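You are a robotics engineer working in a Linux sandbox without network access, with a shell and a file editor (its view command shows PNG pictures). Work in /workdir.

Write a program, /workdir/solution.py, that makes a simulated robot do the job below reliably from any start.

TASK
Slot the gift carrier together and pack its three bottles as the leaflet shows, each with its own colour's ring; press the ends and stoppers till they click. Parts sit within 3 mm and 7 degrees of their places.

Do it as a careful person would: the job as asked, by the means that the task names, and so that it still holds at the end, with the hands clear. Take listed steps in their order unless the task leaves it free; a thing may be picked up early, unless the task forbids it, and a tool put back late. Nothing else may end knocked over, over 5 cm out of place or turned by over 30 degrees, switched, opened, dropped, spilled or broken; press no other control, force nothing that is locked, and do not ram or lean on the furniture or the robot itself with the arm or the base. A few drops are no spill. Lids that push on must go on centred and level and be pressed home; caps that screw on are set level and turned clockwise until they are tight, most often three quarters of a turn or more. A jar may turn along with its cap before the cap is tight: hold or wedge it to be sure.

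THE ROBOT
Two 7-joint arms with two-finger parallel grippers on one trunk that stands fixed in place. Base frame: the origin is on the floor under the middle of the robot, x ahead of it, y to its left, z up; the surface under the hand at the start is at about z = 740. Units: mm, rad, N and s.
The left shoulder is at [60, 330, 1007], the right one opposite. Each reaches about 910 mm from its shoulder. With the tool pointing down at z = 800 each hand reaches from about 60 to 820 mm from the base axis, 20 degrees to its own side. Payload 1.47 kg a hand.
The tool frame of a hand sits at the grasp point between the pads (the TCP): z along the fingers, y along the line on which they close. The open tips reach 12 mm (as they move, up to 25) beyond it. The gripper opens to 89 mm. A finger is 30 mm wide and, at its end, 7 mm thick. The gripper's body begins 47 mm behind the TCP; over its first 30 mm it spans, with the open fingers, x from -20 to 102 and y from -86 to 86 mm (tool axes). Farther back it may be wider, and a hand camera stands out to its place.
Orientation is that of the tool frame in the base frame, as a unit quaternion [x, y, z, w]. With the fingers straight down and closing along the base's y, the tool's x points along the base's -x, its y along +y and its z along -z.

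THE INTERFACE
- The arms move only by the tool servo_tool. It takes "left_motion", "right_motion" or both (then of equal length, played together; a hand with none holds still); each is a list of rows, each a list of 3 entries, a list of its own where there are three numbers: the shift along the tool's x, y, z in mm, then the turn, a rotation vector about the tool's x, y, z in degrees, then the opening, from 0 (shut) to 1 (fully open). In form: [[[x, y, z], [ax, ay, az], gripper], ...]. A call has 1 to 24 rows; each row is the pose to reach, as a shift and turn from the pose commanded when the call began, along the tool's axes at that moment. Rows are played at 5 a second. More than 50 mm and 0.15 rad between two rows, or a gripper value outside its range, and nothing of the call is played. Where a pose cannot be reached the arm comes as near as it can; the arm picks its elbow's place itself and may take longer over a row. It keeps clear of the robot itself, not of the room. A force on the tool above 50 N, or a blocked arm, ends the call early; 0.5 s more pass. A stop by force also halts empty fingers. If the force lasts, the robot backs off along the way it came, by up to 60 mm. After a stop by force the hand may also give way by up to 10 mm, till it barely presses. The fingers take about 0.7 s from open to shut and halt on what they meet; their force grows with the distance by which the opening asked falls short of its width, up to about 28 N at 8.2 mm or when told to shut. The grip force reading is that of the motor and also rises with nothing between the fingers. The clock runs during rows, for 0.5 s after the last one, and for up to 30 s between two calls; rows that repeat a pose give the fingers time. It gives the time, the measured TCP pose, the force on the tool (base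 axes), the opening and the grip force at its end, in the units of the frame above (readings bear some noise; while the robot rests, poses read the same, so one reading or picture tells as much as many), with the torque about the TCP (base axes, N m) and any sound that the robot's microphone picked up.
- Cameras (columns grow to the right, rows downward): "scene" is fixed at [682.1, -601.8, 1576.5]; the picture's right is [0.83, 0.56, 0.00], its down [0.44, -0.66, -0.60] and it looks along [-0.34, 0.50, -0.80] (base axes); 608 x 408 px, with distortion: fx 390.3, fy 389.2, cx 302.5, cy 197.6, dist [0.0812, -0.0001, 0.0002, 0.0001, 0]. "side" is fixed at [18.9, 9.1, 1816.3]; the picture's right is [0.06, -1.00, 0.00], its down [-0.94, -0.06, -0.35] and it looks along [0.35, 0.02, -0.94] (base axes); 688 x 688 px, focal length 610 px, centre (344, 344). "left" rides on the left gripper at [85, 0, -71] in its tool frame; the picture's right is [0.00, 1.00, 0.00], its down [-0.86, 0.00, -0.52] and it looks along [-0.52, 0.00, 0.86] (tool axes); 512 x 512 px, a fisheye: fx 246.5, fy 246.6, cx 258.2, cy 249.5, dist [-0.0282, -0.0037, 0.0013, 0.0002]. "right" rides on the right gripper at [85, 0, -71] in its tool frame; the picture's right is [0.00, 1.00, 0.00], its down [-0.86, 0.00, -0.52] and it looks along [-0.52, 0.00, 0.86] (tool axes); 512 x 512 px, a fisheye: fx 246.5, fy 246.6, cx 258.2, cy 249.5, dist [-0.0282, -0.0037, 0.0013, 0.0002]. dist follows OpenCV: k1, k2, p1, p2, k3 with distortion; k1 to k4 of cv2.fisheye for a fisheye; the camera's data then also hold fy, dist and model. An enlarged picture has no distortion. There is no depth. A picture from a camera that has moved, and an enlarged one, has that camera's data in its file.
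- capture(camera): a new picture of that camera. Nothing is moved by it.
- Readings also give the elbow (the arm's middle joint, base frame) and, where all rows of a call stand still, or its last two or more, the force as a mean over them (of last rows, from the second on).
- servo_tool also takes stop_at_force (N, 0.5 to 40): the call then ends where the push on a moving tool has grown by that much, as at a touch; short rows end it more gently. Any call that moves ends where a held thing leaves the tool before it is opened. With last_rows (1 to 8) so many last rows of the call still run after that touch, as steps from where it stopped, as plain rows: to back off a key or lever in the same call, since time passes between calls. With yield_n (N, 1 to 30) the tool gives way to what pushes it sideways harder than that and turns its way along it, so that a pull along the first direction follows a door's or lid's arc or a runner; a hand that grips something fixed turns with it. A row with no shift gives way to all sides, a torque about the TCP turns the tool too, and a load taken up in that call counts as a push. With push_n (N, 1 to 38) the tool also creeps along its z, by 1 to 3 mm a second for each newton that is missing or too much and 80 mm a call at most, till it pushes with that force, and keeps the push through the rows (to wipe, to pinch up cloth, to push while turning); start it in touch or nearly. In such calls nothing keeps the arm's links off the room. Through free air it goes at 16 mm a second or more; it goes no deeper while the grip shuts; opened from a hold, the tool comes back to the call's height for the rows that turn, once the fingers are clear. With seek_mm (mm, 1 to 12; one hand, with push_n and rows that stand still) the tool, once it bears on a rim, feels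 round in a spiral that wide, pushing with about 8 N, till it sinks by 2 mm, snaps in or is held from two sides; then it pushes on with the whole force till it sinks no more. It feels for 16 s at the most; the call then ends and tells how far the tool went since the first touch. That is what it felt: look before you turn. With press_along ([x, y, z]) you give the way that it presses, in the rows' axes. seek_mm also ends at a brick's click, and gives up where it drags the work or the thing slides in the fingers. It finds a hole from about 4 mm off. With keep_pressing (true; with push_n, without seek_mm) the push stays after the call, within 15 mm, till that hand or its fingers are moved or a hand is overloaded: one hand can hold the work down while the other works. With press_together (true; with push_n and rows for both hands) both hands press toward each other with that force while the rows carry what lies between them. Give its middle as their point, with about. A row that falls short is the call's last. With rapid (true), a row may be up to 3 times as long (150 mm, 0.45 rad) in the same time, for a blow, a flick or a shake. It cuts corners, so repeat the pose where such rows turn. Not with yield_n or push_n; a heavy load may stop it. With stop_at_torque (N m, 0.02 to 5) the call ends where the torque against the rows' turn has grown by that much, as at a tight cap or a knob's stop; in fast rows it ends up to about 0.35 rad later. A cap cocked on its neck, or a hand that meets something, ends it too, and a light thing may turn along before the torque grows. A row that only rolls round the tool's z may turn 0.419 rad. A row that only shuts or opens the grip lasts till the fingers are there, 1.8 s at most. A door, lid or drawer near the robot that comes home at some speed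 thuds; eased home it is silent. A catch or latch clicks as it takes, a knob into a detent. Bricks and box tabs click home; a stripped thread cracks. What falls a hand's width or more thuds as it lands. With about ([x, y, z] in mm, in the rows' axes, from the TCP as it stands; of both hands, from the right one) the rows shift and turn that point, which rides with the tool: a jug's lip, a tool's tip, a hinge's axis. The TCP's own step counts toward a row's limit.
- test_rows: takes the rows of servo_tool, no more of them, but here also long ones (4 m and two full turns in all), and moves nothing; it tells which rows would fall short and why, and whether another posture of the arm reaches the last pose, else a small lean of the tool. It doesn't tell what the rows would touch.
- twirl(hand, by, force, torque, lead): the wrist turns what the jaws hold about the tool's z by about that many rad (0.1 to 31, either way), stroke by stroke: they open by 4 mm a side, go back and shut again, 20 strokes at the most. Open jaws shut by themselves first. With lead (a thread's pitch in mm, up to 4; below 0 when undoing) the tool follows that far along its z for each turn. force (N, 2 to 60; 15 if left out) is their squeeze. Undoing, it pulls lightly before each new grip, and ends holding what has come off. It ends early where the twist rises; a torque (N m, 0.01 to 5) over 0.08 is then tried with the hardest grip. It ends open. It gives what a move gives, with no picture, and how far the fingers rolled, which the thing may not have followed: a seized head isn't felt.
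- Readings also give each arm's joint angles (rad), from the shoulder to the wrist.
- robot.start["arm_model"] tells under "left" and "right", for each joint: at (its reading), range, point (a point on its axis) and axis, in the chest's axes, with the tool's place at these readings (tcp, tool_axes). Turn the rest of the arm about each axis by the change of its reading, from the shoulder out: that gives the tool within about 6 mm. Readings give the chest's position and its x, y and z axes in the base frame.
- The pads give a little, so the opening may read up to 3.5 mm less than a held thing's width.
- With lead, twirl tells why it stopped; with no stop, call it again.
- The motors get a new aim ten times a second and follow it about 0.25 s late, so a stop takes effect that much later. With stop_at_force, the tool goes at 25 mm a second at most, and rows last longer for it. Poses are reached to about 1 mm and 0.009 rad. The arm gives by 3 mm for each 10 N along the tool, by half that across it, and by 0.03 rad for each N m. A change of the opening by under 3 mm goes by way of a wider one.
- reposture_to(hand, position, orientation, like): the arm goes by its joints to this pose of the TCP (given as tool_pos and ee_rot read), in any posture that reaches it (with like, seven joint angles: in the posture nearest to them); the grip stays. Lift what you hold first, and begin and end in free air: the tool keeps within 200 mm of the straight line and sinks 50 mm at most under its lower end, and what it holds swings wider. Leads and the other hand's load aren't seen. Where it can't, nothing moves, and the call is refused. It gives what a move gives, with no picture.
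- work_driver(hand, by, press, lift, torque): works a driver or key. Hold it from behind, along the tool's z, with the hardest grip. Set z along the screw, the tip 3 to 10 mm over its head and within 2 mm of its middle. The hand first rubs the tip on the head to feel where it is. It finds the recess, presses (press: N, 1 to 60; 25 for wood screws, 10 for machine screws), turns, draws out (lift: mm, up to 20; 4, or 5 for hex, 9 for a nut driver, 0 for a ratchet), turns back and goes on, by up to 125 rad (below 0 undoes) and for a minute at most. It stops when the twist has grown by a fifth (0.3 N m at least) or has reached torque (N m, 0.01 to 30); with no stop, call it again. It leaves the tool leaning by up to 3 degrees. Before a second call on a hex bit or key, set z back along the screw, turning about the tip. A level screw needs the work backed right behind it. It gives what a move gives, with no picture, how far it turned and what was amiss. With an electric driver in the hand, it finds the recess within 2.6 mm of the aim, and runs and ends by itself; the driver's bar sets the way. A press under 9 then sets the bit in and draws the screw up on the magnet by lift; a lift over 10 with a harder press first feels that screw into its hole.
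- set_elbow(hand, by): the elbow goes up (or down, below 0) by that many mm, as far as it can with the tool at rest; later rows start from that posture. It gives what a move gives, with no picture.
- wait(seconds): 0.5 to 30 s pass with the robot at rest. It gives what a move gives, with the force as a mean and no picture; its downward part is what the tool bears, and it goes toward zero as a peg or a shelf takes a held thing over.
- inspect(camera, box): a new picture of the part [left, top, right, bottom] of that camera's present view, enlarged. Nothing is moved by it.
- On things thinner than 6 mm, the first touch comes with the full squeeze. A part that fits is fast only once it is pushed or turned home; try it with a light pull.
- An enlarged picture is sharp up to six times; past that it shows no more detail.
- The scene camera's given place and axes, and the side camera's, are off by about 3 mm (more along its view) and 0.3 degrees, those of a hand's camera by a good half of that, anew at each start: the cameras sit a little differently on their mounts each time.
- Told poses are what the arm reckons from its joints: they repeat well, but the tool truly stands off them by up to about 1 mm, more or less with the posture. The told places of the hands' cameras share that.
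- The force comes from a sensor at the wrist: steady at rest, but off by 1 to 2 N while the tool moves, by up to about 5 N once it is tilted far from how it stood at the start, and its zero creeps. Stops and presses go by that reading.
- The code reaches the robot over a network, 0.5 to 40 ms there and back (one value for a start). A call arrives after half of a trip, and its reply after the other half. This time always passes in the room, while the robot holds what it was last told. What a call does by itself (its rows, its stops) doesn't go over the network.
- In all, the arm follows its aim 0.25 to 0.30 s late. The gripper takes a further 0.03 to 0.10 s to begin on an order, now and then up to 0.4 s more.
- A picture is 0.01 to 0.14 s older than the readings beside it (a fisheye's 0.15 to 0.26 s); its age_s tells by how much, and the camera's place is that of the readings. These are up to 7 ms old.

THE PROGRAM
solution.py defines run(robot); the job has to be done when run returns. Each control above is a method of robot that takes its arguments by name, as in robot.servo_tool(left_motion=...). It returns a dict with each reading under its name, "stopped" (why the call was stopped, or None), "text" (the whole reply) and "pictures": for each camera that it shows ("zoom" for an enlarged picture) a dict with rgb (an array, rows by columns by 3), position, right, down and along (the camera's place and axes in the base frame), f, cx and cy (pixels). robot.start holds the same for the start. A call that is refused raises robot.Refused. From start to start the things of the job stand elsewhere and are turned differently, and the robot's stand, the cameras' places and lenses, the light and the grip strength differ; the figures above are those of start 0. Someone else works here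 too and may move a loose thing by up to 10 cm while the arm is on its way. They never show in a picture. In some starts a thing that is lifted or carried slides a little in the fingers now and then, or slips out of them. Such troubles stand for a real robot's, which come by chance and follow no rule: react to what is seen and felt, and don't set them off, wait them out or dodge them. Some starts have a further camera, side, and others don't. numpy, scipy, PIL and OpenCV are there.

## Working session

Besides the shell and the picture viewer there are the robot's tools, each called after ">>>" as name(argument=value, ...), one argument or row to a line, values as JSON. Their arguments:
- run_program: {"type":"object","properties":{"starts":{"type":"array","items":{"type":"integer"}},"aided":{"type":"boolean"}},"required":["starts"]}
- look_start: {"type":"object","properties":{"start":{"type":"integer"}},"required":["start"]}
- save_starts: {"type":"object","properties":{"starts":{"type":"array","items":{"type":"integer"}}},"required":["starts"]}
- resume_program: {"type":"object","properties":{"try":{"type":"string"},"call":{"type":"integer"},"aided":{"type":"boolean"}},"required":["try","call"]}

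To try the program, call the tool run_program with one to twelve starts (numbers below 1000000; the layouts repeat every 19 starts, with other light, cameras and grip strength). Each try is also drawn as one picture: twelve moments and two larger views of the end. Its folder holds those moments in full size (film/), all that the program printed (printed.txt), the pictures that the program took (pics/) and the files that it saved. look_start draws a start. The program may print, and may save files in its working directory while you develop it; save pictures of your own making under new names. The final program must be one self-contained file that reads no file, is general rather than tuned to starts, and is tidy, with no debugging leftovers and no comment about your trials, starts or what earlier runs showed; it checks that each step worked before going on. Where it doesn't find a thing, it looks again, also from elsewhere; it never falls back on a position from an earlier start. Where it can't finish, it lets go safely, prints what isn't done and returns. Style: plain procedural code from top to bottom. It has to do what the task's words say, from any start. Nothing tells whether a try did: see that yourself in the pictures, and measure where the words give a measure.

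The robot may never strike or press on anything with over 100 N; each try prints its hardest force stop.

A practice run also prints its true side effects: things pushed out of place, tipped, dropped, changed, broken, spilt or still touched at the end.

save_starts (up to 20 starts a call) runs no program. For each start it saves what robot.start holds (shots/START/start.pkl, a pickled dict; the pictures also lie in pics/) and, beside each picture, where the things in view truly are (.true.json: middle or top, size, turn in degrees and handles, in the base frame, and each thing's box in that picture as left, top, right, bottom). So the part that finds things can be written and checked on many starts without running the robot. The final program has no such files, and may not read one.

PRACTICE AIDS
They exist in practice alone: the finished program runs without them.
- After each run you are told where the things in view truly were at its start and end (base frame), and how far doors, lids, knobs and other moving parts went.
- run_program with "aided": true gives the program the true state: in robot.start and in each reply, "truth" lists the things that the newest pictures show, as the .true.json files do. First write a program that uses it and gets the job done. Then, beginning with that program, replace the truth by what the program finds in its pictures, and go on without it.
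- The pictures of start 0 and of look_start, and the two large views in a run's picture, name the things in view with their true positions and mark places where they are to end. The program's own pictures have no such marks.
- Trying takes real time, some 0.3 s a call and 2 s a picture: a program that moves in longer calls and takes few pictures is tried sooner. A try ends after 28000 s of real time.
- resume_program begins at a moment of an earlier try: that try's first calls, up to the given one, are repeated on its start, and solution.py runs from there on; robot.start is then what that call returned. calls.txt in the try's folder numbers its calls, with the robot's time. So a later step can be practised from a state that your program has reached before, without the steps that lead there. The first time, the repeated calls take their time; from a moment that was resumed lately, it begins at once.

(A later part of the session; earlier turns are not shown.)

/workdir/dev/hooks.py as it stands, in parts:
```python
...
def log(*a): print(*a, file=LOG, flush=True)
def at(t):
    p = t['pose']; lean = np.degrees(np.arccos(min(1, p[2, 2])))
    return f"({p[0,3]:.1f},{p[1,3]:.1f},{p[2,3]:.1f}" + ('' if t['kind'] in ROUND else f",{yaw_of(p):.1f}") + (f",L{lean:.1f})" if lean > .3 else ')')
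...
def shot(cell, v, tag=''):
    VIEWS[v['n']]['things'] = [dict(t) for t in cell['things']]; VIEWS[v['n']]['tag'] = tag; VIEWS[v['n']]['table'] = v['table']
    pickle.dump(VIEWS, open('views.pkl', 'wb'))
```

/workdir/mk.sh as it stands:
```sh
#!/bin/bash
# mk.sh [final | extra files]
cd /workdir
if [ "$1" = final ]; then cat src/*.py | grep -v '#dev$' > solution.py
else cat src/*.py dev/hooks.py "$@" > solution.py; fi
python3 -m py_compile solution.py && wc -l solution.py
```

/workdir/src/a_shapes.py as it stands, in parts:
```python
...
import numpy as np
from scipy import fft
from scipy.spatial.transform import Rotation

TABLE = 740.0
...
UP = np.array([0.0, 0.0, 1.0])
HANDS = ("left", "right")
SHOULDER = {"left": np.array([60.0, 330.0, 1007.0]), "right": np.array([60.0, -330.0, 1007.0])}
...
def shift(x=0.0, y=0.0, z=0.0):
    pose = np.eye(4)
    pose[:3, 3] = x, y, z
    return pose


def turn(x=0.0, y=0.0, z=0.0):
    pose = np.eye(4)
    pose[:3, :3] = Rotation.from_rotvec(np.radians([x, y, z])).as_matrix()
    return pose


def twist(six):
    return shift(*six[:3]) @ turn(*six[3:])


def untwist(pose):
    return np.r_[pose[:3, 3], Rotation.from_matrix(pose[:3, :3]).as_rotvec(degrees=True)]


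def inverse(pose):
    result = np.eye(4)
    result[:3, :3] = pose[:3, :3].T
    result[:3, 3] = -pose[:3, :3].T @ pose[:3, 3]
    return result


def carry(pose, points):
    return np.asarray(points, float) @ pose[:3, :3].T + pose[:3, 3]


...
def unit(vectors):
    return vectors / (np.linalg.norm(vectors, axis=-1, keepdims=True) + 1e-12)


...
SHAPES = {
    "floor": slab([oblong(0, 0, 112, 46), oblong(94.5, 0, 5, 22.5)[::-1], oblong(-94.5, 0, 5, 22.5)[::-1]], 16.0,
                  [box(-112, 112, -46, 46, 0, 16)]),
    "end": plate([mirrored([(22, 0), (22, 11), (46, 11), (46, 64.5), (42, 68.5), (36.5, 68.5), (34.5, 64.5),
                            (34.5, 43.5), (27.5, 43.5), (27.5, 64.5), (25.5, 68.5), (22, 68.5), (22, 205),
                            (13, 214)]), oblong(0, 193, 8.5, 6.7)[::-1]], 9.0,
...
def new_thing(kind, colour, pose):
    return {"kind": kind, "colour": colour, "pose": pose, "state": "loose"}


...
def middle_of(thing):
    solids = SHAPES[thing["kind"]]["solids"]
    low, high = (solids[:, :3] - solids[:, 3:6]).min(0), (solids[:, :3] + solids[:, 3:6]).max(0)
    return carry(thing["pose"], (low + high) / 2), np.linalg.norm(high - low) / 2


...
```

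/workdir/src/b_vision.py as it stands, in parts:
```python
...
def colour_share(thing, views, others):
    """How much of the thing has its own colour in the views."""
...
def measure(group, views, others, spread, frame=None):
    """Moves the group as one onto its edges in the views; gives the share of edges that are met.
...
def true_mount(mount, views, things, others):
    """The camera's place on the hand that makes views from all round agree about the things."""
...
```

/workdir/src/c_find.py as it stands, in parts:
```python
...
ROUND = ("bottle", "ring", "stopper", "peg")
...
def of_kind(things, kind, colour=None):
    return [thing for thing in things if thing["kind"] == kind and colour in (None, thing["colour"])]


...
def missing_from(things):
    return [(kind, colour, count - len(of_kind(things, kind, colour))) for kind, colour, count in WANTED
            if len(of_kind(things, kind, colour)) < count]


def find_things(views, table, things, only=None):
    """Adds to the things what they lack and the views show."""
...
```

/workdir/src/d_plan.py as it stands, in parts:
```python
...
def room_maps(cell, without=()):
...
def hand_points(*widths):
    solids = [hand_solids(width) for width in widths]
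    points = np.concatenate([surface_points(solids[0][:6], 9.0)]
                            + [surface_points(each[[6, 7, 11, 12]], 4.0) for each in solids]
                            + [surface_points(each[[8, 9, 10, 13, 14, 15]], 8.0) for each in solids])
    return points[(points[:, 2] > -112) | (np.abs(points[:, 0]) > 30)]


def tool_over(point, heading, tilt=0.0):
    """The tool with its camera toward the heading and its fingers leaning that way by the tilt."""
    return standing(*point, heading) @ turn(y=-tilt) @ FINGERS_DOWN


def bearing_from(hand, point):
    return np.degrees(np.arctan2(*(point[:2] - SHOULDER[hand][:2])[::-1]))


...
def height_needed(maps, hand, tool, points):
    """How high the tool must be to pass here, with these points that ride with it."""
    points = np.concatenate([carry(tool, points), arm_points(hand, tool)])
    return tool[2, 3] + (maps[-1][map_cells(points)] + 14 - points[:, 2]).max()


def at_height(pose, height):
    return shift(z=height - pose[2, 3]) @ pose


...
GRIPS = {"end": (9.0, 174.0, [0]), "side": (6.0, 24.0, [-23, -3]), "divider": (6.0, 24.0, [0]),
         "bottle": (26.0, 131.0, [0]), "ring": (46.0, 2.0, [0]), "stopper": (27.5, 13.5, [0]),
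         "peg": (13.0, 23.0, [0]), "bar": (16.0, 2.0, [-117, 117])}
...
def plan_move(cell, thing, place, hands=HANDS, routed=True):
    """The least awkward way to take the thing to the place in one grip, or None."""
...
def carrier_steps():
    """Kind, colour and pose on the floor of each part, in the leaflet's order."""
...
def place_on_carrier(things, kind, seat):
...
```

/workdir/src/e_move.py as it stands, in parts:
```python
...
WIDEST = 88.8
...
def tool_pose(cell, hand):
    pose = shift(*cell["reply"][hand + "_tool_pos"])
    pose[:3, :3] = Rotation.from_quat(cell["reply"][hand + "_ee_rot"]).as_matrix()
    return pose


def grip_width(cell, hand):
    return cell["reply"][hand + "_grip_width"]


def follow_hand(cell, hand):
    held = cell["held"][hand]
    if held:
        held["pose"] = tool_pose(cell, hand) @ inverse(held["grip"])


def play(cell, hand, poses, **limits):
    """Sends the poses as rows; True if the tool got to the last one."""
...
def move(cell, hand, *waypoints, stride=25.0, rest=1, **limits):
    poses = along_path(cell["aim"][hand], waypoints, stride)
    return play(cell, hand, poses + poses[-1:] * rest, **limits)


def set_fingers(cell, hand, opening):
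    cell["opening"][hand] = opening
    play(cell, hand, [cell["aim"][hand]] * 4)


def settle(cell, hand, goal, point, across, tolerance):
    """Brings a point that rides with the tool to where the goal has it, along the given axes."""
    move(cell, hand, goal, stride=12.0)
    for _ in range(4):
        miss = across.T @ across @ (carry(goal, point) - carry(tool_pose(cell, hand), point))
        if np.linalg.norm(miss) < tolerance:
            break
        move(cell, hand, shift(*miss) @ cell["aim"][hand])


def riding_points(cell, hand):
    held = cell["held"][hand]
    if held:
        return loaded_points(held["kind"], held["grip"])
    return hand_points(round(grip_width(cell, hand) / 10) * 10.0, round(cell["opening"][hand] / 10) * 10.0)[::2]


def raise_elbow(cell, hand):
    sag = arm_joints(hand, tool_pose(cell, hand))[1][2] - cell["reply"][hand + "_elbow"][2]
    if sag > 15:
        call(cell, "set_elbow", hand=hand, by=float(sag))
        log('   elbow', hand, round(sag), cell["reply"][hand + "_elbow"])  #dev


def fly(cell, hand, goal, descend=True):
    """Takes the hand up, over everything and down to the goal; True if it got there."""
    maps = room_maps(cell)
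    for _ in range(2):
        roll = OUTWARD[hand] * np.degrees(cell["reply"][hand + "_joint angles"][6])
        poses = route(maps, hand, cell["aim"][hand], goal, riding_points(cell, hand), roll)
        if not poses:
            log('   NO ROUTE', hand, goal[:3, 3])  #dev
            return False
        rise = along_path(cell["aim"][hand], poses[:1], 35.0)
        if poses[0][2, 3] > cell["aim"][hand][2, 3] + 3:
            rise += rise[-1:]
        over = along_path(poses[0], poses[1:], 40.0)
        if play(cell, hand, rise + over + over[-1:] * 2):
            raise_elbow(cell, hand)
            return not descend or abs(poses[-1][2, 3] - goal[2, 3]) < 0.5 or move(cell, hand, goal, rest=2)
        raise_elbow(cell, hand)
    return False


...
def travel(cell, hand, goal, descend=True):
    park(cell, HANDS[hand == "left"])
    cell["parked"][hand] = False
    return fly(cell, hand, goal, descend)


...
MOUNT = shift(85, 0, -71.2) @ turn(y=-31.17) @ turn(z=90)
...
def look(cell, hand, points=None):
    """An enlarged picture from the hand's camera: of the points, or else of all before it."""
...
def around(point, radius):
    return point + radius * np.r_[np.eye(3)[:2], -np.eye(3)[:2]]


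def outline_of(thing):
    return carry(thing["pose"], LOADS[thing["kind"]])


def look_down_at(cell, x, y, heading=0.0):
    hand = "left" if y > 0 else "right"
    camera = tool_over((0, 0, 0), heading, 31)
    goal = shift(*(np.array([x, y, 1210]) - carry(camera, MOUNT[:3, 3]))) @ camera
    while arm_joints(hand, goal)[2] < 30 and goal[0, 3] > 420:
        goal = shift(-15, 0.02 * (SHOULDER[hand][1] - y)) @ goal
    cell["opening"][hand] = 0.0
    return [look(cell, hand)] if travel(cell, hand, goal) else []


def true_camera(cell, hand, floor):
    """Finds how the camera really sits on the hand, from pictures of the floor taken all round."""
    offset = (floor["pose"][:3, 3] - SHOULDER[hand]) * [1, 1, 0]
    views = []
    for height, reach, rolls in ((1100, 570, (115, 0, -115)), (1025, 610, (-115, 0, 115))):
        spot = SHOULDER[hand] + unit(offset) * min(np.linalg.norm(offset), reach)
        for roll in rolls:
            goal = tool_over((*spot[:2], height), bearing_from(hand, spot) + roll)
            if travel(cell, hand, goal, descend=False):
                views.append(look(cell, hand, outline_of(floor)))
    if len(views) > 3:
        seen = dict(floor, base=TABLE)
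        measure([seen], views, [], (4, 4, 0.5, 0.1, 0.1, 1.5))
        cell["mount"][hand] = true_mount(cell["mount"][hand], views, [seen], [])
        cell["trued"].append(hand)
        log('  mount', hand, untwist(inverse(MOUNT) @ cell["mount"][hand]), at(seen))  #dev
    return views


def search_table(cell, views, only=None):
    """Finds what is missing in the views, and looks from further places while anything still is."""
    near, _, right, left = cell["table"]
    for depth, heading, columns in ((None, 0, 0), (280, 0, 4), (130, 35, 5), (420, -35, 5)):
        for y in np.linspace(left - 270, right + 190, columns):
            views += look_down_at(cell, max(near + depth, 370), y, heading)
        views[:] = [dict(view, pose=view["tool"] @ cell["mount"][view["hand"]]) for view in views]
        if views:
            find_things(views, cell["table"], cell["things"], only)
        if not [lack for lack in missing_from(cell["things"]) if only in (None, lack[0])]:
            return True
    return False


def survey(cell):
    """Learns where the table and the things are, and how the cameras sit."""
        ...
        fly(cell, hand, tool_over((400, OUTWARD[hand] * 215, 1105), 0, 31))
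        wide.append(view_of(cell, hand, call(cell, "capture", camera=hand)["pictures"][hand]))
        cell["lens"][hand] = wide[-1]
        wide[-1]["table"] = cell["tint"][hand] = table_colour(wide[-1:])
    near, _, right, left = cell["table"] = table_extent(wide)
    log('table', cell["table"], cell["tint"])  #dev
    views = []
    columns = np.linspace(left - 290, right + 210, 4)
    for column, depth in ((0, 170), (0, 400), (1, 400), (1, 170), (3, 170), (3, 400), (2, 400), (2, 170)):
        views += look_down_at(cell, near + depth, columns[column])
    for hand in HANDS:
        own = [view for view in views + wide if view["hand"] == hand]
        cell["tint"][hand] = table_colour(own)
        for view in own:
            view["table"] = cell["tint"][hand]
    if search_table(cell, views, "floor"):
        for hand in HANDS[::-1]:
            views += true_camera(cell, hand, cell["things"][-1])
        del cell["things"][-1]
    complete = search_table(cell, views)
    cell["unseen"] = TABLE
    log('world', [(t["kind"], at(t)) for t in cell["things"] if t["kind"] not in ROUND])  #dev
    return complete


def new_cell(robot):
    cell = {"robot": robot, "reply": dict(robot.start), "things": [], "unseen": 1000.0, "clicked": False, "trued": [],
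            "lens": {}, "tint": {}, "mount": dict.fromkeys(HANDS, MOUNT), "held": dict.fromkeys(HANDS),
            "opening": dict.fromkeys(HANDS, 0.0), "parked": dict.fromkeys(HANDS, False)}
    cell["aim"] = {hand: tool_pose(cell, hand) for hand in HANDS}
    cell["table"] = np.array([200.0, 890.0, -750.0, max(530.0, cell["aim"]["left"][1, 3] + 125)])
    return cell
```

```bash
cd /workdir; cut -c1-260 $(ls -d runs/* | tail -1)/log.txt
```

```text
    . 1 l n4 [ 346.3  609.7 1060.7] lag [ 0.3 -0.2 -0.7 -0.1 -0.2  0. ] F [ 0.1 -0.2  0. ] w 0.0
    . 2 r n3 [ 443.4 -131.4 1060.8] lag [ 0.2 -0.2 -0.8 -0.1 -0.2  0. ] F [ 0.1 -0.2  0.1] w 0.0
    . 8 l n24 [ 412.2  245.2 1101.7] lag [ 0.1 -0.6  0.6  0.   0.1 -0.1] F [ 0.2 -0.2 -0.1] w 0.0
    . 9 l n4 [ 400.   215.2 1105.2] lag [ 0.1 -0.2 -0.2 -0.4 -0.   0. ] F [ 0.  -0.6 -0.5] w 0.0
    . 15 r n24 [ 404.3 -209.2 1102.3] lag [ 0.1  0.3  0.1  0.1  0.2 -0. ] F [-0.1 -0.3  0.1] w 0.0
    . 16 r n4 [ 399.8 -215.6 1104.6] lag [-0.4  0.6  0.2 -0.1 -0.  -0.1] F [ 0.3 -0.3 -0.2] w 0.0
table [ 400. 1090. -570.  675.] {'left': array([4.96, 5.1 , 5.19], dtype=float32), 'right': array([5.02, 5.13, 5.19], dtype=float32)}
    . 19 r n10 [ 339.8 -450.4 1130.3] lag [-0.2  0.4 -0.3  0.  -0.   0. ] F [-0.1 -0.2  0.1] w 0.0
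    . 21 l n9 [ 534.   385.6 1105.1] lag [ 0.1 -0.6  0.2 -0.2 -0.  -0.1] F [ 0.  -0.5 -0.3] w 0.0
    . 24 l n9 [ 763.7  385.1 1104.8] lag [-0.3 -0.1  0.3 -0.1  0.1  0.2] F [-0.2 -0.9 -0.2] w 0.0
    . 26 l n10 [ 764.3  137.5 1104.6] lag [ 0.1 -0.8  0.8 -0.   0.1  0.1] F [-0.4 -0.6 -0.3] w 0.0
    . 28 l n9 [ 534.1  136.2 1105.5] lag [ 0.4  0.5 -0.1  0.2  0.1  0.1] F [ 0.  -0.6 -0.4] w 0.0
    . 32 l n13 [ 339.4  429.3 1130.7] lag [-0.6  0.7 -0.7 -0.  -0.2 -0. ] F [ 0.  -0.4 -0.3] w 0.0
   elbow left 32 [-63.8, 349.0, 1277.0]
    . 35 r n9 [ 533.7 -359.7 1106.3] lag [-0.1 -0.3 -0.1  0.1 -0.   0.1] F [-0.3 -0.6  0. ] w 0.0
    . 36 r n3 [ 533.7 -359.5 1105.2] lag [-0.1 -0.5 -0.1  0.1 -0.   0.1] F [-0.1 -0.3  0. ] w 0.0
    . 39 r n9 [ 764.3 -359.5 1105.6] lag [ 0.6 -0.5 -0.1 -0.1 -0.  -0.1] F [-0.4 -0.3  0. ] w 0.0
    . 42 r n10 [ 763.6 -111.7 1105.3] lag [-0.1  0.  -0.2 -0.1 -0.  -0.1] F [-0.2 -0.1 -0.2] w 0.0
    . 45 r n9 [ 533.6 -111.9 1105.2] lag [-0.2  0.2 -0.1 -0.1 -0.  -0. ] F [-0.5 -0.3  0.1] w 0.0
  find dark floor [3.19 1.87 1.57 1.18] ['(593.3,76.4,739.6,88.5)']
    . 53 r n24 [ 513.6   15.7 1100. ] lag [-0.1  0.3  0.1 -0.2  0.1 -0. ] F [-0.2 -0.1  0. ] w 0.0
    . 57 r n19 [ 513.1   15.3 1100.3] lag [-0.3  0.  -0.3 -0.   0.1  0.1] F [-0.3 -0.4 -0.1] w 0.0
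    . 62 r n19 [ 513.6   15.  1100.1] lag [ 0.5 -0.1 -0.1  0.2 -0.1 -0. ] F [-0.3  0.   0.2] w 0.0
    . 63 r n5 [ 545.2   40.1 1043.7] lag [-0.3 -0.1  0.6  0.  -0.  -0. ] F [-0.2 -0.2  0. ] w 0.0
    . 68 r n19 [ 545.3   40.2 1044.1] lag [ 0.4 -0.3  0.2 -0.1  0.1  0.1] F [ 0.  -0.3 -0.3] w 0.0
    . 72 r n19 [ 544.9   39.5 1044.7] lag [ 0.1 -0.3 -0.4 -0.1 -0.1 -0. ] F [-0.6 -0.2  0. ] w 0.0
  mount right [ 1.15 -1.99  2.72  0.2  -0.29 -0.28] (589.6,77.6,740.1,88.8)
    . 78 r n24 [ 340.2 -450.3 1130.6] lag [ 0.2  0.3 -0.6 -0.1  0.  -0.2] F [-0.2 -0.2  0.2] w 0.0
    . 81 l n16 [ 575.2   84.7 1100.1] lag [-0.5  0.4  0.4  0.2  0.1 -0.1] F [-0.3 -0.3 -0.3] w 0.0
    . 86 l n19 [ 575.4   85.3 1100.1] lag [ 0.5 -0.3 -0.1  0.   0.   0.1] F [0.2 0.2 0.2] w 0.0
    . 90 l n19 [ 574.7   85.1 1099.8] lag [ 0.1 -0.1  0.2  0.1 -0.1 -0.3] F [-0.5 -0.3  0.1] w 0.0
    . 92 l n5 [ 593.8   76.3 1062.5] lag [-0.3 -0.4 -0.   0.  -0.  -0.2] F [-0.2 -0.3  0.3] w 0.0
    . 96 l n19 [ 594.2   76.3 1044.3] lag [ 0.9 -0.3 -0.   0.1 -0.1  0.1] F [-0.8 -0.3  0. ] w 0.0
    . 101 l n19 [ 593.5   76.6 1044.1] lag [ 0.2  0.2  0.2 -0.   0.   0.1] F [-0.3  0.2  0.5] w 0.0
  mount left [-1.35  1.03 -0.21 -0.2   0.27  0.15] (590.3,76.3,740.0,88.5)
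  find dark floor [3.55 2.72 2.49 2.23] ['(590.0,76.5,740.1,88.7)']
  find red bottle [2.04 1.57 1.53] ['(808.5,-211.1,741.5)']
  find yellow bottle [2.61 1.53 1.1 ] ['(706.1,4.9,741.9)']
  find blue bottle [2.58 1.57 1.09] ['(695.8,82.7,742.3)']
  find red ring [3.06 1.54 1.52] ['(501.7,-278.5,747.4)']
  find yellow ring [3.05 1.52 0.48] ['(724.9,168.1,740.5)']
  find blue ring [3.15 1.64 0.48] ['(595.2,-208.8,746.6)']
  find dark stopper [3.7  3.05 1.86 1.77 1.5 ] ['(474.1,68.4,740.0)', '(613.4,-300.0,746.6)']
  find green peg [3.54 3.48 1.03 0.9 ] ['(483.6,164.8,739.6)', '(869.4,331.5,739.8)']
  find dark bar [3.26 3.03 2.67 2.58] ['(575.3,164.4,754.1,80.4)']
    . 134 l n16 [ 643.3  405.5 1105.2] lag [-0.4 -0.5 -0.3  0.2  0.1 -0.2] F [-0.2 -0.8 -0.2] w 0.0
    . 136 l n10 [ 643.1  143.3 1104.8] lag [-0.8  0.  -0.   0.   0.1 -0.1] F [-0.1 -0.8  0. ] w 0.0
    . 140 l n14 [ 340.   430.1 1130.4] lag [ 0.  -0.1 -0.4 -0.  -0.1  0.1] F [-0.4 -0.5 -0.1] w 0.0
    . 143 r n15 [ 644.2 -118.5 1105.5] lag [ 0.2  0.2  0.4 -0.1 -0.   0.2] F [-0.1 -0.4 -0.2] w 0.0
    . 144 r n3 [ 644.2 -118.5 1105.5] lag [ 0.5  0.2 -0.1 -0.1 -0.   0.2] F [-0.1 -0.3 -0.1] w 0.0
    . 147 r n10 [ 644.5 -380.9 1105.3] lag [ 0.6  0.9  0.3 -0.  -0.   0.1] F [-0.1 -0.2 -0.2] w 0.0
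  find dark stopper [3.58 3.18 1.8 ] []
    . 151 r n11 [ 340.4 -450.6 1130.1] lag [ 0.4  0.6 -0.1 -0.2 -0.  -0. ] F [-0.1  0.1  0.1] w 0.0
    . 154 l n10 [ 500.5  384.2 1107.1] lag [ 0.5  0.1 -0.7 -0.1 -0.  -0.1] F [-0.4 -0.3  0.1] w 0.0
    . 155 l n3 [ 500.5  384.3 1105.6] lag [ 0.3  0.  -0.3 -0.1 -0.  -0.1] F [-0.5 -0.5  0.3] w 0.0
    . 157 l n8 [ 500.2  187.9 1105. ] lag [-0.3 -0.   0.1 -0.1 -0.  -0.1] F [-0.6 -0.3 -0.1] w 0.0
    . 159 l n8 [ 500.4   -8.7 1104. ] lag [-0.8  0.4  0.9  0.2  0.2  0.1] F [-0.2  0.   0. ] w 0.0
    . 163 l n16 [ 339.7  429.7 1130.3] lag [-0.3  0.3 -0.3 -0.1 -0.  -0.1] F [-0.1 -0.3  0.2] w 0.0
    . 166 r n11 [ 500.4 -204.7 1106.1] lag [-0.   0.2 -0.1  0.   0.1 -0. ] F [-0.9 -0.4 -0.1] w 0.0
    . 167 r n3 [ 500.6 -204.8 1105.4] lag [ 0.1  0.4 -0.2  0.   0.1 -0. ] F [-0.3 -0.2  0.2] w 0.0
    . 169 r n8 [ 500.5 -401.5 1105.9] lag [ 0.1  0.7 -0.8  0.1 -0.2 -0.1] F [-0.4 -0.2 -0.2] w 0.0
  find dark stopper [3.47 3.31 3.12] ['(420.2,-223.7,739.4)']
world [('leaflet', '(802.9,62.2,746.7,-2.6,L58.7)'), ('parts tray', '(600.4,366.4,739.2,-1.4)'), ('end', '(680.8,464.3,744.8,-1.3)'), ('end', '(680.2,416.2,744.8,-1.6)'), ('divider', '(679.0,368.3,744.8,-1.5)'), ('divider', '(677.4,321.9,745.4,-1.6)'), ('side'
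True 200.66633582115173
    . 174 r n10 [ 340.4 -450.  1130.6] lag [ 0.4  0.  -0.6  0.   0.1 -0.2] F [-0.1  0.  -0.5] w 0.0
    . 177 l n15 [ 380.1  329.8 1052.3] lag [-0.2  0.1 -0.1  0.2  0.2 -0.2] F [-0.1 -0.5  0.2] w 0.0
    . 178 l n3 [ 379.8  329.6 1050.3] lag [-0.4 -0.2 -0.3  0.2  0.2 -0. ] F [-0.3  0.1  0.3] w 0.0
270 90 13 every row is in reach
270 -90 13 every row is in reach
250 90 13 every row is in reach
250 -90 13 every row is in reach
230 90 13 every row is in reach
230 -90 13 every row is in reach
215 90 13 every row is in reach
215 -90 13 every row is in reach
200 90 13 every row is in reach
200 -90 13 every row is in reach
180 90 13 every row is in reach
180 -90 13 every row is in reach
```

```bash
cd /workdir; python3 - <<'E'
s=open('src/e_move.py').read()
a=s.index('def settle('); b=s.index('def riding_points')
s=s[:a]+s[b:]
s=s.replace('''        if play(cell, hand, rise + over + over[-1:] * 2):
            raise_elbow(cell, hand)
            return not descend or abs(poses[-1][2, 3] - goal[2, 3]) < 0.5 or move(cell, hand, goal, rest=2)
''','''        there = poses[-1][2, 3] < goal[2, 3] + 5
        if play(cell, hand, rise + over + [goal if there else poses[-1]] * 2):
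            raise_elbow(cell, hand)
            return there or not descend or move(cell, hand, goal, rest=2)
''')
s=s.replace('''    cell["opening"][hand] = 0.0
    return [look''','''    cell["opening"][hand] = WIDEST
    return [look''')
a=s.index('def true_camera'); b=s.index('def search_table')
s=s[:a]+'''def true_camera(cell, hand, floor):
    """Finds how the camera really sits on the hand, from pictures of the floor taken all round."""
    offset = (floor["pose"][:3, 3] - SHOULDER[hand]) * [1, 1, 0]
    spot = SHOULDER[hand] + unit(offset) * min(np.linalg.norm(offset), 600)
    maps, views, cell["opening"][hand] = room_maps(cell), [], WIDEST
    for roll in (115, 0, -115):
        high = tool_over((*spot[:2], 1060), bearing_from(hand, spot) + roll)
        low = at_height(high, max(830, height_needed(maps, hand, high, hand_points(WIDEST))))
        if travel(cell, hand, high):
            views.append(look(cell, hand, outline_of(floor)))
            if low[2, 3] < 1010 and move(cell, hand, low, stride=40.0, rest=2):
                views.append(look(cell, hand, outline_of(floor)))
    if len(views) > 2:
        others = [thing for thing in cell["things"] if thing is not floor]
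        seen = dict(floor, base=TABLE)
        measure([seen], views, others, (4, 4, 0.5, 0.1, 0.1, 1.5))
        cell["mount"][hand] = true_mount(cell["mount"][hand], views, [seen], others)
        cell["trued"].append(hand)
        log('  mount', hand, untwist(inverse(MOUNT) @ cell["mount"][hand]), at(seen), [round(v["tool"][2, 3]) for v in views])  #dev
    return views


'''+s[b:]
s=s.replace("((0, 170), (0, 400), (1, 400), (1, 170), (3, 170), (3, 400), (2, 400), (2, 170))","((0, 120), (0, 380), (1, 380), (1, 120), (3, 120), (3, 380), (2, 380), (2, 120))")
s=s.replace("look_down_at(cell, near + depth, columns[column])","look_down_at(cell, near + depth, columns[column])")
s=s.replace("max(near + depth, 370)","near + depth").replace("np.array([x, y, 1210])","np.array([max(x, 390), y, 1210])")
s=s.replace('''    if search_table(cell, views, "floor"):
        for hand in HANDS[::-1]:
            views += true_camera(cell, hand, cell["things"][-1])
        del cell["things"][-1]
    complete = search_table(cell, views)
    cell["unseen"] = TABLE
''','''    find_things(views, cell["table"], cell["things"])
    if not missing_from(cell["things"]) or search_table(cell, views, "floor"):
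        tall = [lack for lack in missing_from(cell["things"]) if lack[0] in ("end", "bottle")]
        cell["unseen"] = 965.0 if tall else 800.0
        for hand in HANDS[::-1]:
            views += true_camera(cell, hand, of_kind(cell["things"], "floor")[0])
    cell["things"], cell["unseen"] = of_kind(cell["things"], "leaflet"), 965.0
    complete = search_table(cell, views)
    cell["unseen"] = TABLE
''')
s=s.replace('''def search_table(cell, views, only=None):''','''def search_table(cell, views, only=None):''')
open('src/e_move.py','w').write(s)
E
cat > src/f_work.py <<'E'


# ---------------------------------------------------------------- keeping track

def built_parts(cell):
    return of_kind(cell["things"], "floor") + [thing for thing in cell["things"] if thing["state"] == "set"]


def forget(cell, thing):
    cell["things"][:] = [other for other in cell["things"] if other is not thing]


def sighted(cell, group, views, spread, frame=None):
    """Measures the group, if the views show it near where it is believed to be."""
    before = [thing["pose"] for thing in group]
    met = measure(group, views, cell["things"], spread, frame)
    share = max(colour_share(thing, views, cell["things"]) for thing in group)
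    log(f'   see v{views[-1]["n"]}', group[0]["kind"], len(group), f'met {met:.2f} share {share:.2f}', at(group[0]), untwist(inverse(before[0]) @ group[0]["pose"]).round(1), told(cell, group[0]))  #dev
    shot(cell, views[-1])  #dev
    if met > 0.4 and share > 0.3:
        return True
    for thing, pose in zip(group, before):
        thing["pose"] = pose
    return False


def find_again(cell, thing):
    """Looks for a thing that is not where it was: first near by, then over the whole table."""
    x, y, _ = thing["pose"][:3, 3]
    forget(cell, thing)
    cell["unseen"] = 900.0
    views = look_down_at(cell, x + 30, y + 70) + look_down_at(cell, x + 30, y - 70)
    found = search_table(cell, views, thing["kind"])
    cell["unseen"] = TABLE
    return found


def sight_carrier(cell, view, spread):
    return sighted(cell, built_parts(cell), [view], (spread, spread, 0.5, 0.1, 0.1, spread / 2))


def sight_held(cell, hand, view):
    """Measures how the held thing sits in the fingers; it may have slid or swung between them."""
    thing, trials = cell["held"][hand], []
    frame = view["tool"] @ shift(z=10)
    for spread, bonus in (((0.6, 0.3, 0.6, 0.2, 0.4, 0.2), 0.06), ((2.5, 0.4, 3.5, 0.4, 3.0, 0.4), 0.0)):
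        follow_hand(cell, hand)
        trials.append((measure([thing], [view], cell["things"], spread, frame) + bonus, thing["pose"]))
    met, pose = max(trials, key=lambda trial: trial[0])
    log(f'   held v{view["n"]}', thing["kind"], np.array([t[0] for t in trials]), *[untwist(inverse(frame) @ t[1] @ thing["grip"] @ shift(z=10)).round(1) for t in trials])  #dev
    if met > 0.4:
        thing["grip"] = inverse(pose) @ view["tool"]
    follow_hand(cell, hand)
    shot(cell, view)  #dev


def still_held(cell, hand):
    return -3.8 < grip_width(cell, hand) - GRIPS[cell["held"][hand]["kind"]][0] < 2.5


# ---------------------------------------------------------------- taking and letting go

def top_of(kind):
    solids = SHAPES[kind]["solids"]
    return (solids[:, 2] + solids[:, 5]).max()


def let_go(cell, hand, state, aside=np.zeros(3)):
    """Opens the fingers a little and draws them up off the thing."""
    thing = cell["held"][hand]
    width, tips, _ = GRIPS[thing["kind"]]
    cell["held"][hand], thing["state"] = None, state
    set_fingers(cell, hand, width + (5.5 if thing["kind"] == "divider" else 7))
    clear = shift(z=top_of(thing["kind"]) - tips + 14) @ cell["aim"][hand]
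    move(cell, hand, clear, clear, shift(*aside) @ clear, stride=12.0, rest=0)


def pick(cell, thing, plan):
    """Looks at the thing twice on the way down, grips it and lifts it; True if it is held."""
    hand, kind = plan["hand"], thing["kind"]
    width, tips, _ = GRIPS[kind]
    hold, above = turn(z=plan["turn"]) @ plan["grip"], shift(z=top_of(kind) - tips + 16)
    cell["opening"][hand] = plan["opening"]
    if not travel(cell, hand, above @ thing["pose"] @ hold, descend=False):
        return False
    views = []
    for radius, spread in ((100, 2.5), (35 if kind in ROUND else 60, 1.2)):
        if views and not move(cell, hand, above @ thing["pose"] @ hold, rest=2):
            return False
        spot = carry(thing["pose"] @ turn(z=plan["turn"]), (plan["along"], 0, tips))
        views.append(look(cell, hand, np.r_[around(spot, radius), [spot + above[:3, 3], spot - tips * UP]]))
        turning = 0.05 if kind in ROUND else spread / 2
        if not sighted(cell, [thing], views, (spread, spread, 1.0, 0.1, 0.3 if kind == "bar" else 0.1, turning)):
            find_again(cell, thing)
            return False
    goal = thing["pose"] @ hold
    if move(cell, hand, above @ goal, goal, stride=8.0, stop_at_force=7):
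        set_fingers(cell, hand, 0.0)
        slack = untwist(inverse(goal) @ tool_pose(cell, hand)) * [1, 0, 1, 0, 1, 0]
        cell["held"][hand] = thing
        thing.update(state="held", grip=plan["grip"] @ twist(slack))
        if still_held(cell, hand):
            move(cell, hand, shift(z=28) @ cell["aim"][hand], stride=5.0, stop_at_force=20)
        if still_held(cell, hand):
            return True
    cell["held"][hand], thing["state"] = None, "loose"
    set_fingers(cell, hand, plan["opening"])
    move(cell, hand, above @ goal)
    return False


# ---------------------------------------------------------------- fitting parts
# For each kind: how far above its seat it meets a rim, the play along and across it,
# the force that counts as a touch, and the force that seats it.

FITS = {"end": (11.0, 1.8, 0.6, 4.0, 16.0), "side": (50.0, 2.2, 2.2, 7.0, 11.0), "divider": (40.0, 2.2, 2.2, 6.0, 10.0),
        "bottle": (69.5, 2.0, 2.0, 4.0, 8.0), "ring": (42.0, 1.8, 1.8, 3.0, 3.0), "stopper": (12.0, 1.3, 1.3, 4.0, 16.0),
        "peg": (18.0, 1.0, 1.0, 3.0, 4.0)}
CLICKING = ("end", "stopper")


def nudge(vector, point, pivot):
    """The motion that takes the point along by the vector: a shift, or a turn about the pivot."""
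    if pivot is None:
        return shift(*vector)
    lever = point - pivot
    return shift(*pivot) @ turn(*np.degrees(np.cross(lever, vector) / (lever @ lever))) @ shift(*-pivot)


def feel_in(cell, hand, touch, tip, axes, play_, force, pivot=None, tries=8):
    """Tries the likeliest spots for an opening until the tip goes in.

    At the tool pose touch, the tip (tool frame) is believed to be at the opening's mouth.
    The axes are two directions across the opening and the way in.
    """
    offsets = np.stack(np.meshgrid(*[np.arange(-20, 21) / 4] * 2, indexing="ij"), -1)
    square = (offsets ** 2).sum(2)
    belief = np.exp(-square / 2 / 0.6 ** 2) + 0.04 * np.exp(-square / 2 / 1.8 ** 2)
    mouth, back = carry(touch, tip), shift(*-3 * axes[2])
    for _ in range(tries):
        chance = gaussian_filter(belief, np.array(play_) * 3, mode="constant")
        wanted = offsets.reshape(-1, 2)[chance.argmax()]
        ready = back @ nudge(wanted @ axes[:2], mouth, pivot) @ touch
        move(cell, hand, ready, stride=12.0)
        for _ in range(3):
            miss = wanted - axes[:2] @ (carry(tool_pose(cell, hand), tip) - mouth)
            if (np.abs(miss) < np.maximum(0.3, np.array(play_) * 0.4)).all():
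                break
            move(cell, hand, nudge(miss @ axes[:2], mouth, pivot) @ cell["aim"][hand])
        ready = cell["aim"][hand]
        move(cell, hand, shift(*8 * axes[2]) @ ready, stride=2.0, stop_at_force=force)
        reached = axes @ (carry(tool_pose(cell, hand), tip) - mouth)
        log('   feel', wanted, reached)  #dev
        if not still_held(cell, hand):
            return False
        if reached[2] > 2.8:
            return True
        fitting = np.clip(0.5 + (play_ - np.abs(offsets - reached[:2])) / 0.8, 0, 1).prod(2)
        belief *= 1 - 0.9 * fitting
        move(cell, hand, shift(*-(reached[2] + 3) * axes[2]) @ cell["aim"][hand], rest=0)
    return False


def fit_part(cell, hand, anchor, seat, drop):
    """Lowers the held part into its seat on the anchor; True once it is home."""
    thing = cell["held"][hand]
    height, *play_, light, firm = FITS[thing["kind"]]
    for _ in range(4):
        move(cell, hand, anchor["pose"] @ seat @ shift(z=height + 7) @ thing["grip"], stride=15.0, rest=2)
        mouth = carry(anchor["pose"] @ seat, height * UP)
        view = look(cell, hand, np.r_[around(mouth, 30 if anchor["kind"] != "floor" else 65), outline_of(thing)])
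        sight_carrier(cell, view, 1.0)
        if anchor["kind"] == "bottle":
            sighted(cell, [anchor], [view], (0.7, 0.7, 0.4, 0.5, 0.5, 0.05))
        if anchor["kind"] == "bar":
            sighted(cell, [anchor], [view], (1.0, 0.6, 0.5, 0.1, 0.2, 0.3))
        sight_held(cell, hand, view)
        home = anchor["pose"] @ seat
        tip, axes = inverse(thing["grip"])[:3, 3], (home[:3, :3] * [1, 1, -1]).T
        if feel_in(cell, hand, home @ shift(z=height) @ thing["grip"], tip, axes, play_, light, tries=5):
            beyond = -drop if drop else 2.5 + firm / 3
            to_go = axes[2] @ (home[:3, 3] - thing["pose"][:3, 3])
            cell["clicked"] = False
            move(cell, hand, shift(*(to_go + beyond) * axes[2]) @ cell["aim"][hand], stride=4.0, stop_at_force=firm)
            to_go = axes[2] @ (home[:3, 3] - thing["pose"][:3, 3])
            log('   home?', round(to_go, 1), cell["clicked"])  #dev
            if to_go < drop + 2.2 or thing["kind"] in CLICKING and cell["clicked"]:
                return True
            move(cell, hand, shift(*(to_go - height - 7) * axes[2]) @ cell["aim"][hand], stride=5.0, stop_at_force=12)
        if not still_held(cell, hand):
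            break
    return False


def thread_bar(cell, hand, seat):
    """Passes the held bar through the holes of both ends; True once it lies centred."""
    bar, floor = cell["held"][hand], of_kind(cell["things"], "floor")[0]
    tail = np.sign(bar["grip"][0, 3])
    if not fly(cell, hand, floor["pose"] @ seat @ shift(60 * tail, 0, 50) @ bar["grip"]):
        return False
    view = look(cell, hand)
    if not sight_carrier(cell, view, 2.0):
        return False
    sight_held(cell, hand, view)
    home = floor["pose"] @ seat
    axes = np.array([home[:3, 1], home[:3, 2], -tail * home[:3, 0]])
    tip = carry(inverse(bar["grip"]), (-120 * tail, 0, 6))
    if not fly(cell, hand, home @ shift(234 * tail) @ bar["grip"]):
        return False
    first = home @ shift(219 * tail) @ bar["grip"]
    if not feel_in(cell, hand, first, tip, axes, (1.8, 0.7), 3.0, first[:3, 3], tries=14):
        return False
    hole = carry(home, (94.5 * tail, 0, 6))
    turned = tool_pose(cell, hand)[:3, :3]
    for back in (0, 1):
        level = shift(*(home @ shift((35 + 0 * back) * tail) @ bar["grip"])[:3, 3])
        level[:3, :3] = turned
    if not move(cell, hand, level, stride=5.0, stop_at_force=4):
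        return False
    if not feel_in(cell, hand, shift(*5 * axes[2]) @ level, tip, axes, (1.8, 0.7), 3.0, hole, tries=14):
        return False
    for _ in range(3):
        to_go = axes[2] @ (home[:3, 3] - bar["pose"][:3, 3])
        log('   bar to go', round(to_go, 1))  #dev
        if abs(to_go) < 0.4:
            break
        move(cell, hand, shift(*to_go * axes[2]) @ cell["aim"][hand], stride=4.0, stop_at_force=5)
    return abs(axes[2] @ (home[:3, 3] - bar["pose"][:3, 3])) < 1.5


def anchor_for(cell, kind, seat):
    """The part on which one of this kind is seated."""
    parts = of_kind(built_parts(cell), {"ring": "bottle", "stopper": "bottle", "peg": "bar"}.get(kind, "floor"))
    return min(parts, key=lambda part: abs(part["seat"][0, 3] - seat[0, 3]))


def install(cell, kind, colour, seat):
    """Fetches a part of that kind and colour and fits it at its seat on the floor."""
    for _ in range(4):
        place = place_on_carrier(cell["things"], kind, seat)
        plans = [(plan_move(cell, thing, place), thing)
                 for thing in of_kind(cell["things"], kind, colour) if thing["state"] == "loose"]
        plans = [(plan, thing) for plan, thing in plans if plan]
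        if not plans:
            return False
        plan, thing = min(plans, key=lambda option: option[0]["cost"])
        log('STEP', colour, kind, seat[:2, 3], {k: plan[k] for k in ('hand', 'tilt', 'along', 'turn', 'opening', 'drop')}, round(plan["cost"], 1), round(time.time() - T0))  #dev
        hand, floor, anchor = plan["hand"], of_kind(cell["things"], "floor")[0], anchor_for(cell, kind, seat)
        turned, gate = inverse(floor["pose"]) @ plan["seat"], inverse(floor["pose"]) @ plan["gate"]
        if not pick(cell, thing, plan):
            continue
        if kind == "bar":
            done = thread_bar(cell, hand, turned)
        else:
            done = (fly(cell, hand, floor["pose"] @ gate @ thing["grip"], descend=False)
                    and sight_carrier(cell, look(cell, hand, outline_of(floor)), 2.5)
                    and move(cell, hand, floor["pose"] @ gate @ thing["grip"])
                    and fit_part(cell, hand, anchor, inverse(anchor["seat"]) @ turned, plan["drop"]))
        if not done:
            return False
        let_go(cell, hand, "set", floor["pose"][:3, :3] @ (gate - turned)[:3, 3] * [1, 1, 0] * (kind != "bar"))
        thing.update(seat=turned, pose=anchor["pose"] @ inverse(anchor["seat"]) @ turned)
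        return True
    return False
E
python3 - <<'E'
s=open('/workdir/src/f_work.py').read()
s=s.replace('''    turned = tool_pose(cell, hand)[:3, :3]
    for back in (0, 1):
        level = shift(*(home @ shift((35 + 0 * back) * tail) @ bar["grip"])[:3, 3])
        level[:3, :3] = turned
''','''    entered = tool_pose(cell, hand)
    level = shift(*(184 - axes[2] @ (entered - first)[:3, 3]) * axes[2]) @ entered
''')
open('/workdir/src/f_work.py','w').write(s)
s=open('/workdir/src/a_shapes.py').read()
s=s.replace("from scipy import fft\n","from scipy import fft\nfrom scipy.ndimage import gaussian_filter\n").replace('"pose": pose, "state": "loose"}','"pose": pose, "state": "loose", "seat": np.eye(4)}')
open('/workdir/src/a_shapes.py','w').write(s)
E
cat >> dev/hooks.py <<'E'
def told(cell, t):
    L = [u for u in cell['reply'].get('truth', []) if u['name'].endswith(t['kind'])]
    if not L: return ''
    m = middle_of(t)[0]; u = min(L, key=lambda u: np.linalg.norm(m - u['centre']))
    return 'err ' + str((m - u['centre']).round(1)) + (f" tilt {u['tilt']}" if u['tilt'] else '')
E
cat > dev/x1.py <<'E'
def run(robot):
    cell = new_cell(robot)
    if not survey(cell): return
    floor = of_kind(cell['things'], 'floor')[0]
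    if floor['pose'][1, 0] < 0: floor['pose'] = floor['pose'] @ turn(z=180)
    for step in carrier_steps():
        if not install(cell, *step):
            print('FAILED', step[:2]); break
    log('END', time.time() - T0)
    robot.capture(camera='scene')
E
./mk.sh dev/x1.py
cat > lg.sh <<'E'
#!/bin/bash
# lg.sh START [all]  : newest log of that start
d=$(ls -d /workdir/runs/*_start$1 | tail -1)
if [ -z "$2" ]; then grep -v '^    \. [^!]*$' $d/log.txt | grep -v '^  find\|^world' | sed 's/ lag \[[^]]*\]//; s/stopped in row.*/STOP/; s/  */ /g' | tr -d "'" | cut -c1-200; else sed 's/stopped in row.*/STOP/; s/  */ /g' $d/log.txt | tr -d "'"| cut -c1-220; fi
E
```

```text
1501 solution.py
```

>>> run_program(
  starts=[5],
  aided=true,
)

```text
start 5: the program ran to its end; ended at 501 s after 273 calls; force stops 0; side effects: carrier ring yellow is still touched; picture: runs/023_start5/film.png
truly, at the start (base frame, mm): carrier floor middle [492.0, 0.0, 748.0], turned 117.0 degrees; carrier side middle [427.0, 295.0, 771.0], turned -90.0 degrees; carrier divider middle [625.0, 299.0, 772.0], turned -90.0 degrees; handle peg middle [368.0, 184.0, 757.0], turned 3.0 degrees; carrier side middle [472.0, 295.0, 771.0], turned -90.0 degrees; carrier divider middle [625.0, 253.0, 772.0], turned -90.0 degrees; handle peg middle [620.0, 13.0, 757.0], turned 136.0 degrees; handle bar middle [527.0, 295.0, 762.0], turned -90.0 degrees; red gift bottle middle [617.0, -280.0, 821.0], turned -89.0 degrees; red neck ring middle [489.0, -369.0, 752.0], turned 144.0 degrees; yellow gift bottle middle [618.0, -360.0, 821.0], turned -89.0 degrees; yellow neck ring middle [648.0, -93.0, 746.0], turned 129.0 degrees; blue gift bottle middle [504.0, -205.0, 821.0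], turned -45.0 degrees; blue neck ring middle [752.0, -242.0, 746.0], turned -58.0 degrees; carrier end middle [625.0, 395.0, 853.0], turned -90.0 degrees; carrier end middle [625.0, 347.0, 853.0], turned -90.0 degrees
truly, at the end (base frame, mm): carrier floor middle [492.0, -1.0, 748.0], turned 117.0 degrees; carrier side middle [520.0, 13.0, 789.0], turned -63.0 degrees; carrier divider middle [506.0, -29.0, 800.0], turned -63.0 degrees; handle peg middle [368.0, 184.0, 757.0], turned 3.0 degrees; carrier side middle [464.0, -16.0, 789.0], turned -63.0 degrees; carrier divider middle [478.0, 26.0, 800.0], turned -63.0 degrees; handle peg middle [620.0, 13.0, 757.0], turned 136.0 degrees; handle bar middle [527.0, 295.0, 762.0], turned -90.0 degrees; red gift bottle middle [464.0, 55.0, 831.0], turned 27.0 degrees; red neck ring middle [464.0, 54.0, 870.0], turned -41.0 degrees; yellow gift bottle middle [492.0, 0.0, 831.0], turned -3.0 degrees; yellow neck ring middle [492.0, -2.0, 912.0], turned -84.0 degrees; blue gift bottle middle [522.0, -57.0, 831.0], turned -168.0 degrees; blue neck ring middle [752.0, -242.0, 746.0], turned -58.0 degrees; carrier end middle [535.0, -85.0, 852.0], turned -63.0 degrees; carrier end middle [449.0, 83.0, 852.0], turned -63.0 degrees
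FAILED ('ring', 'yellow')
```

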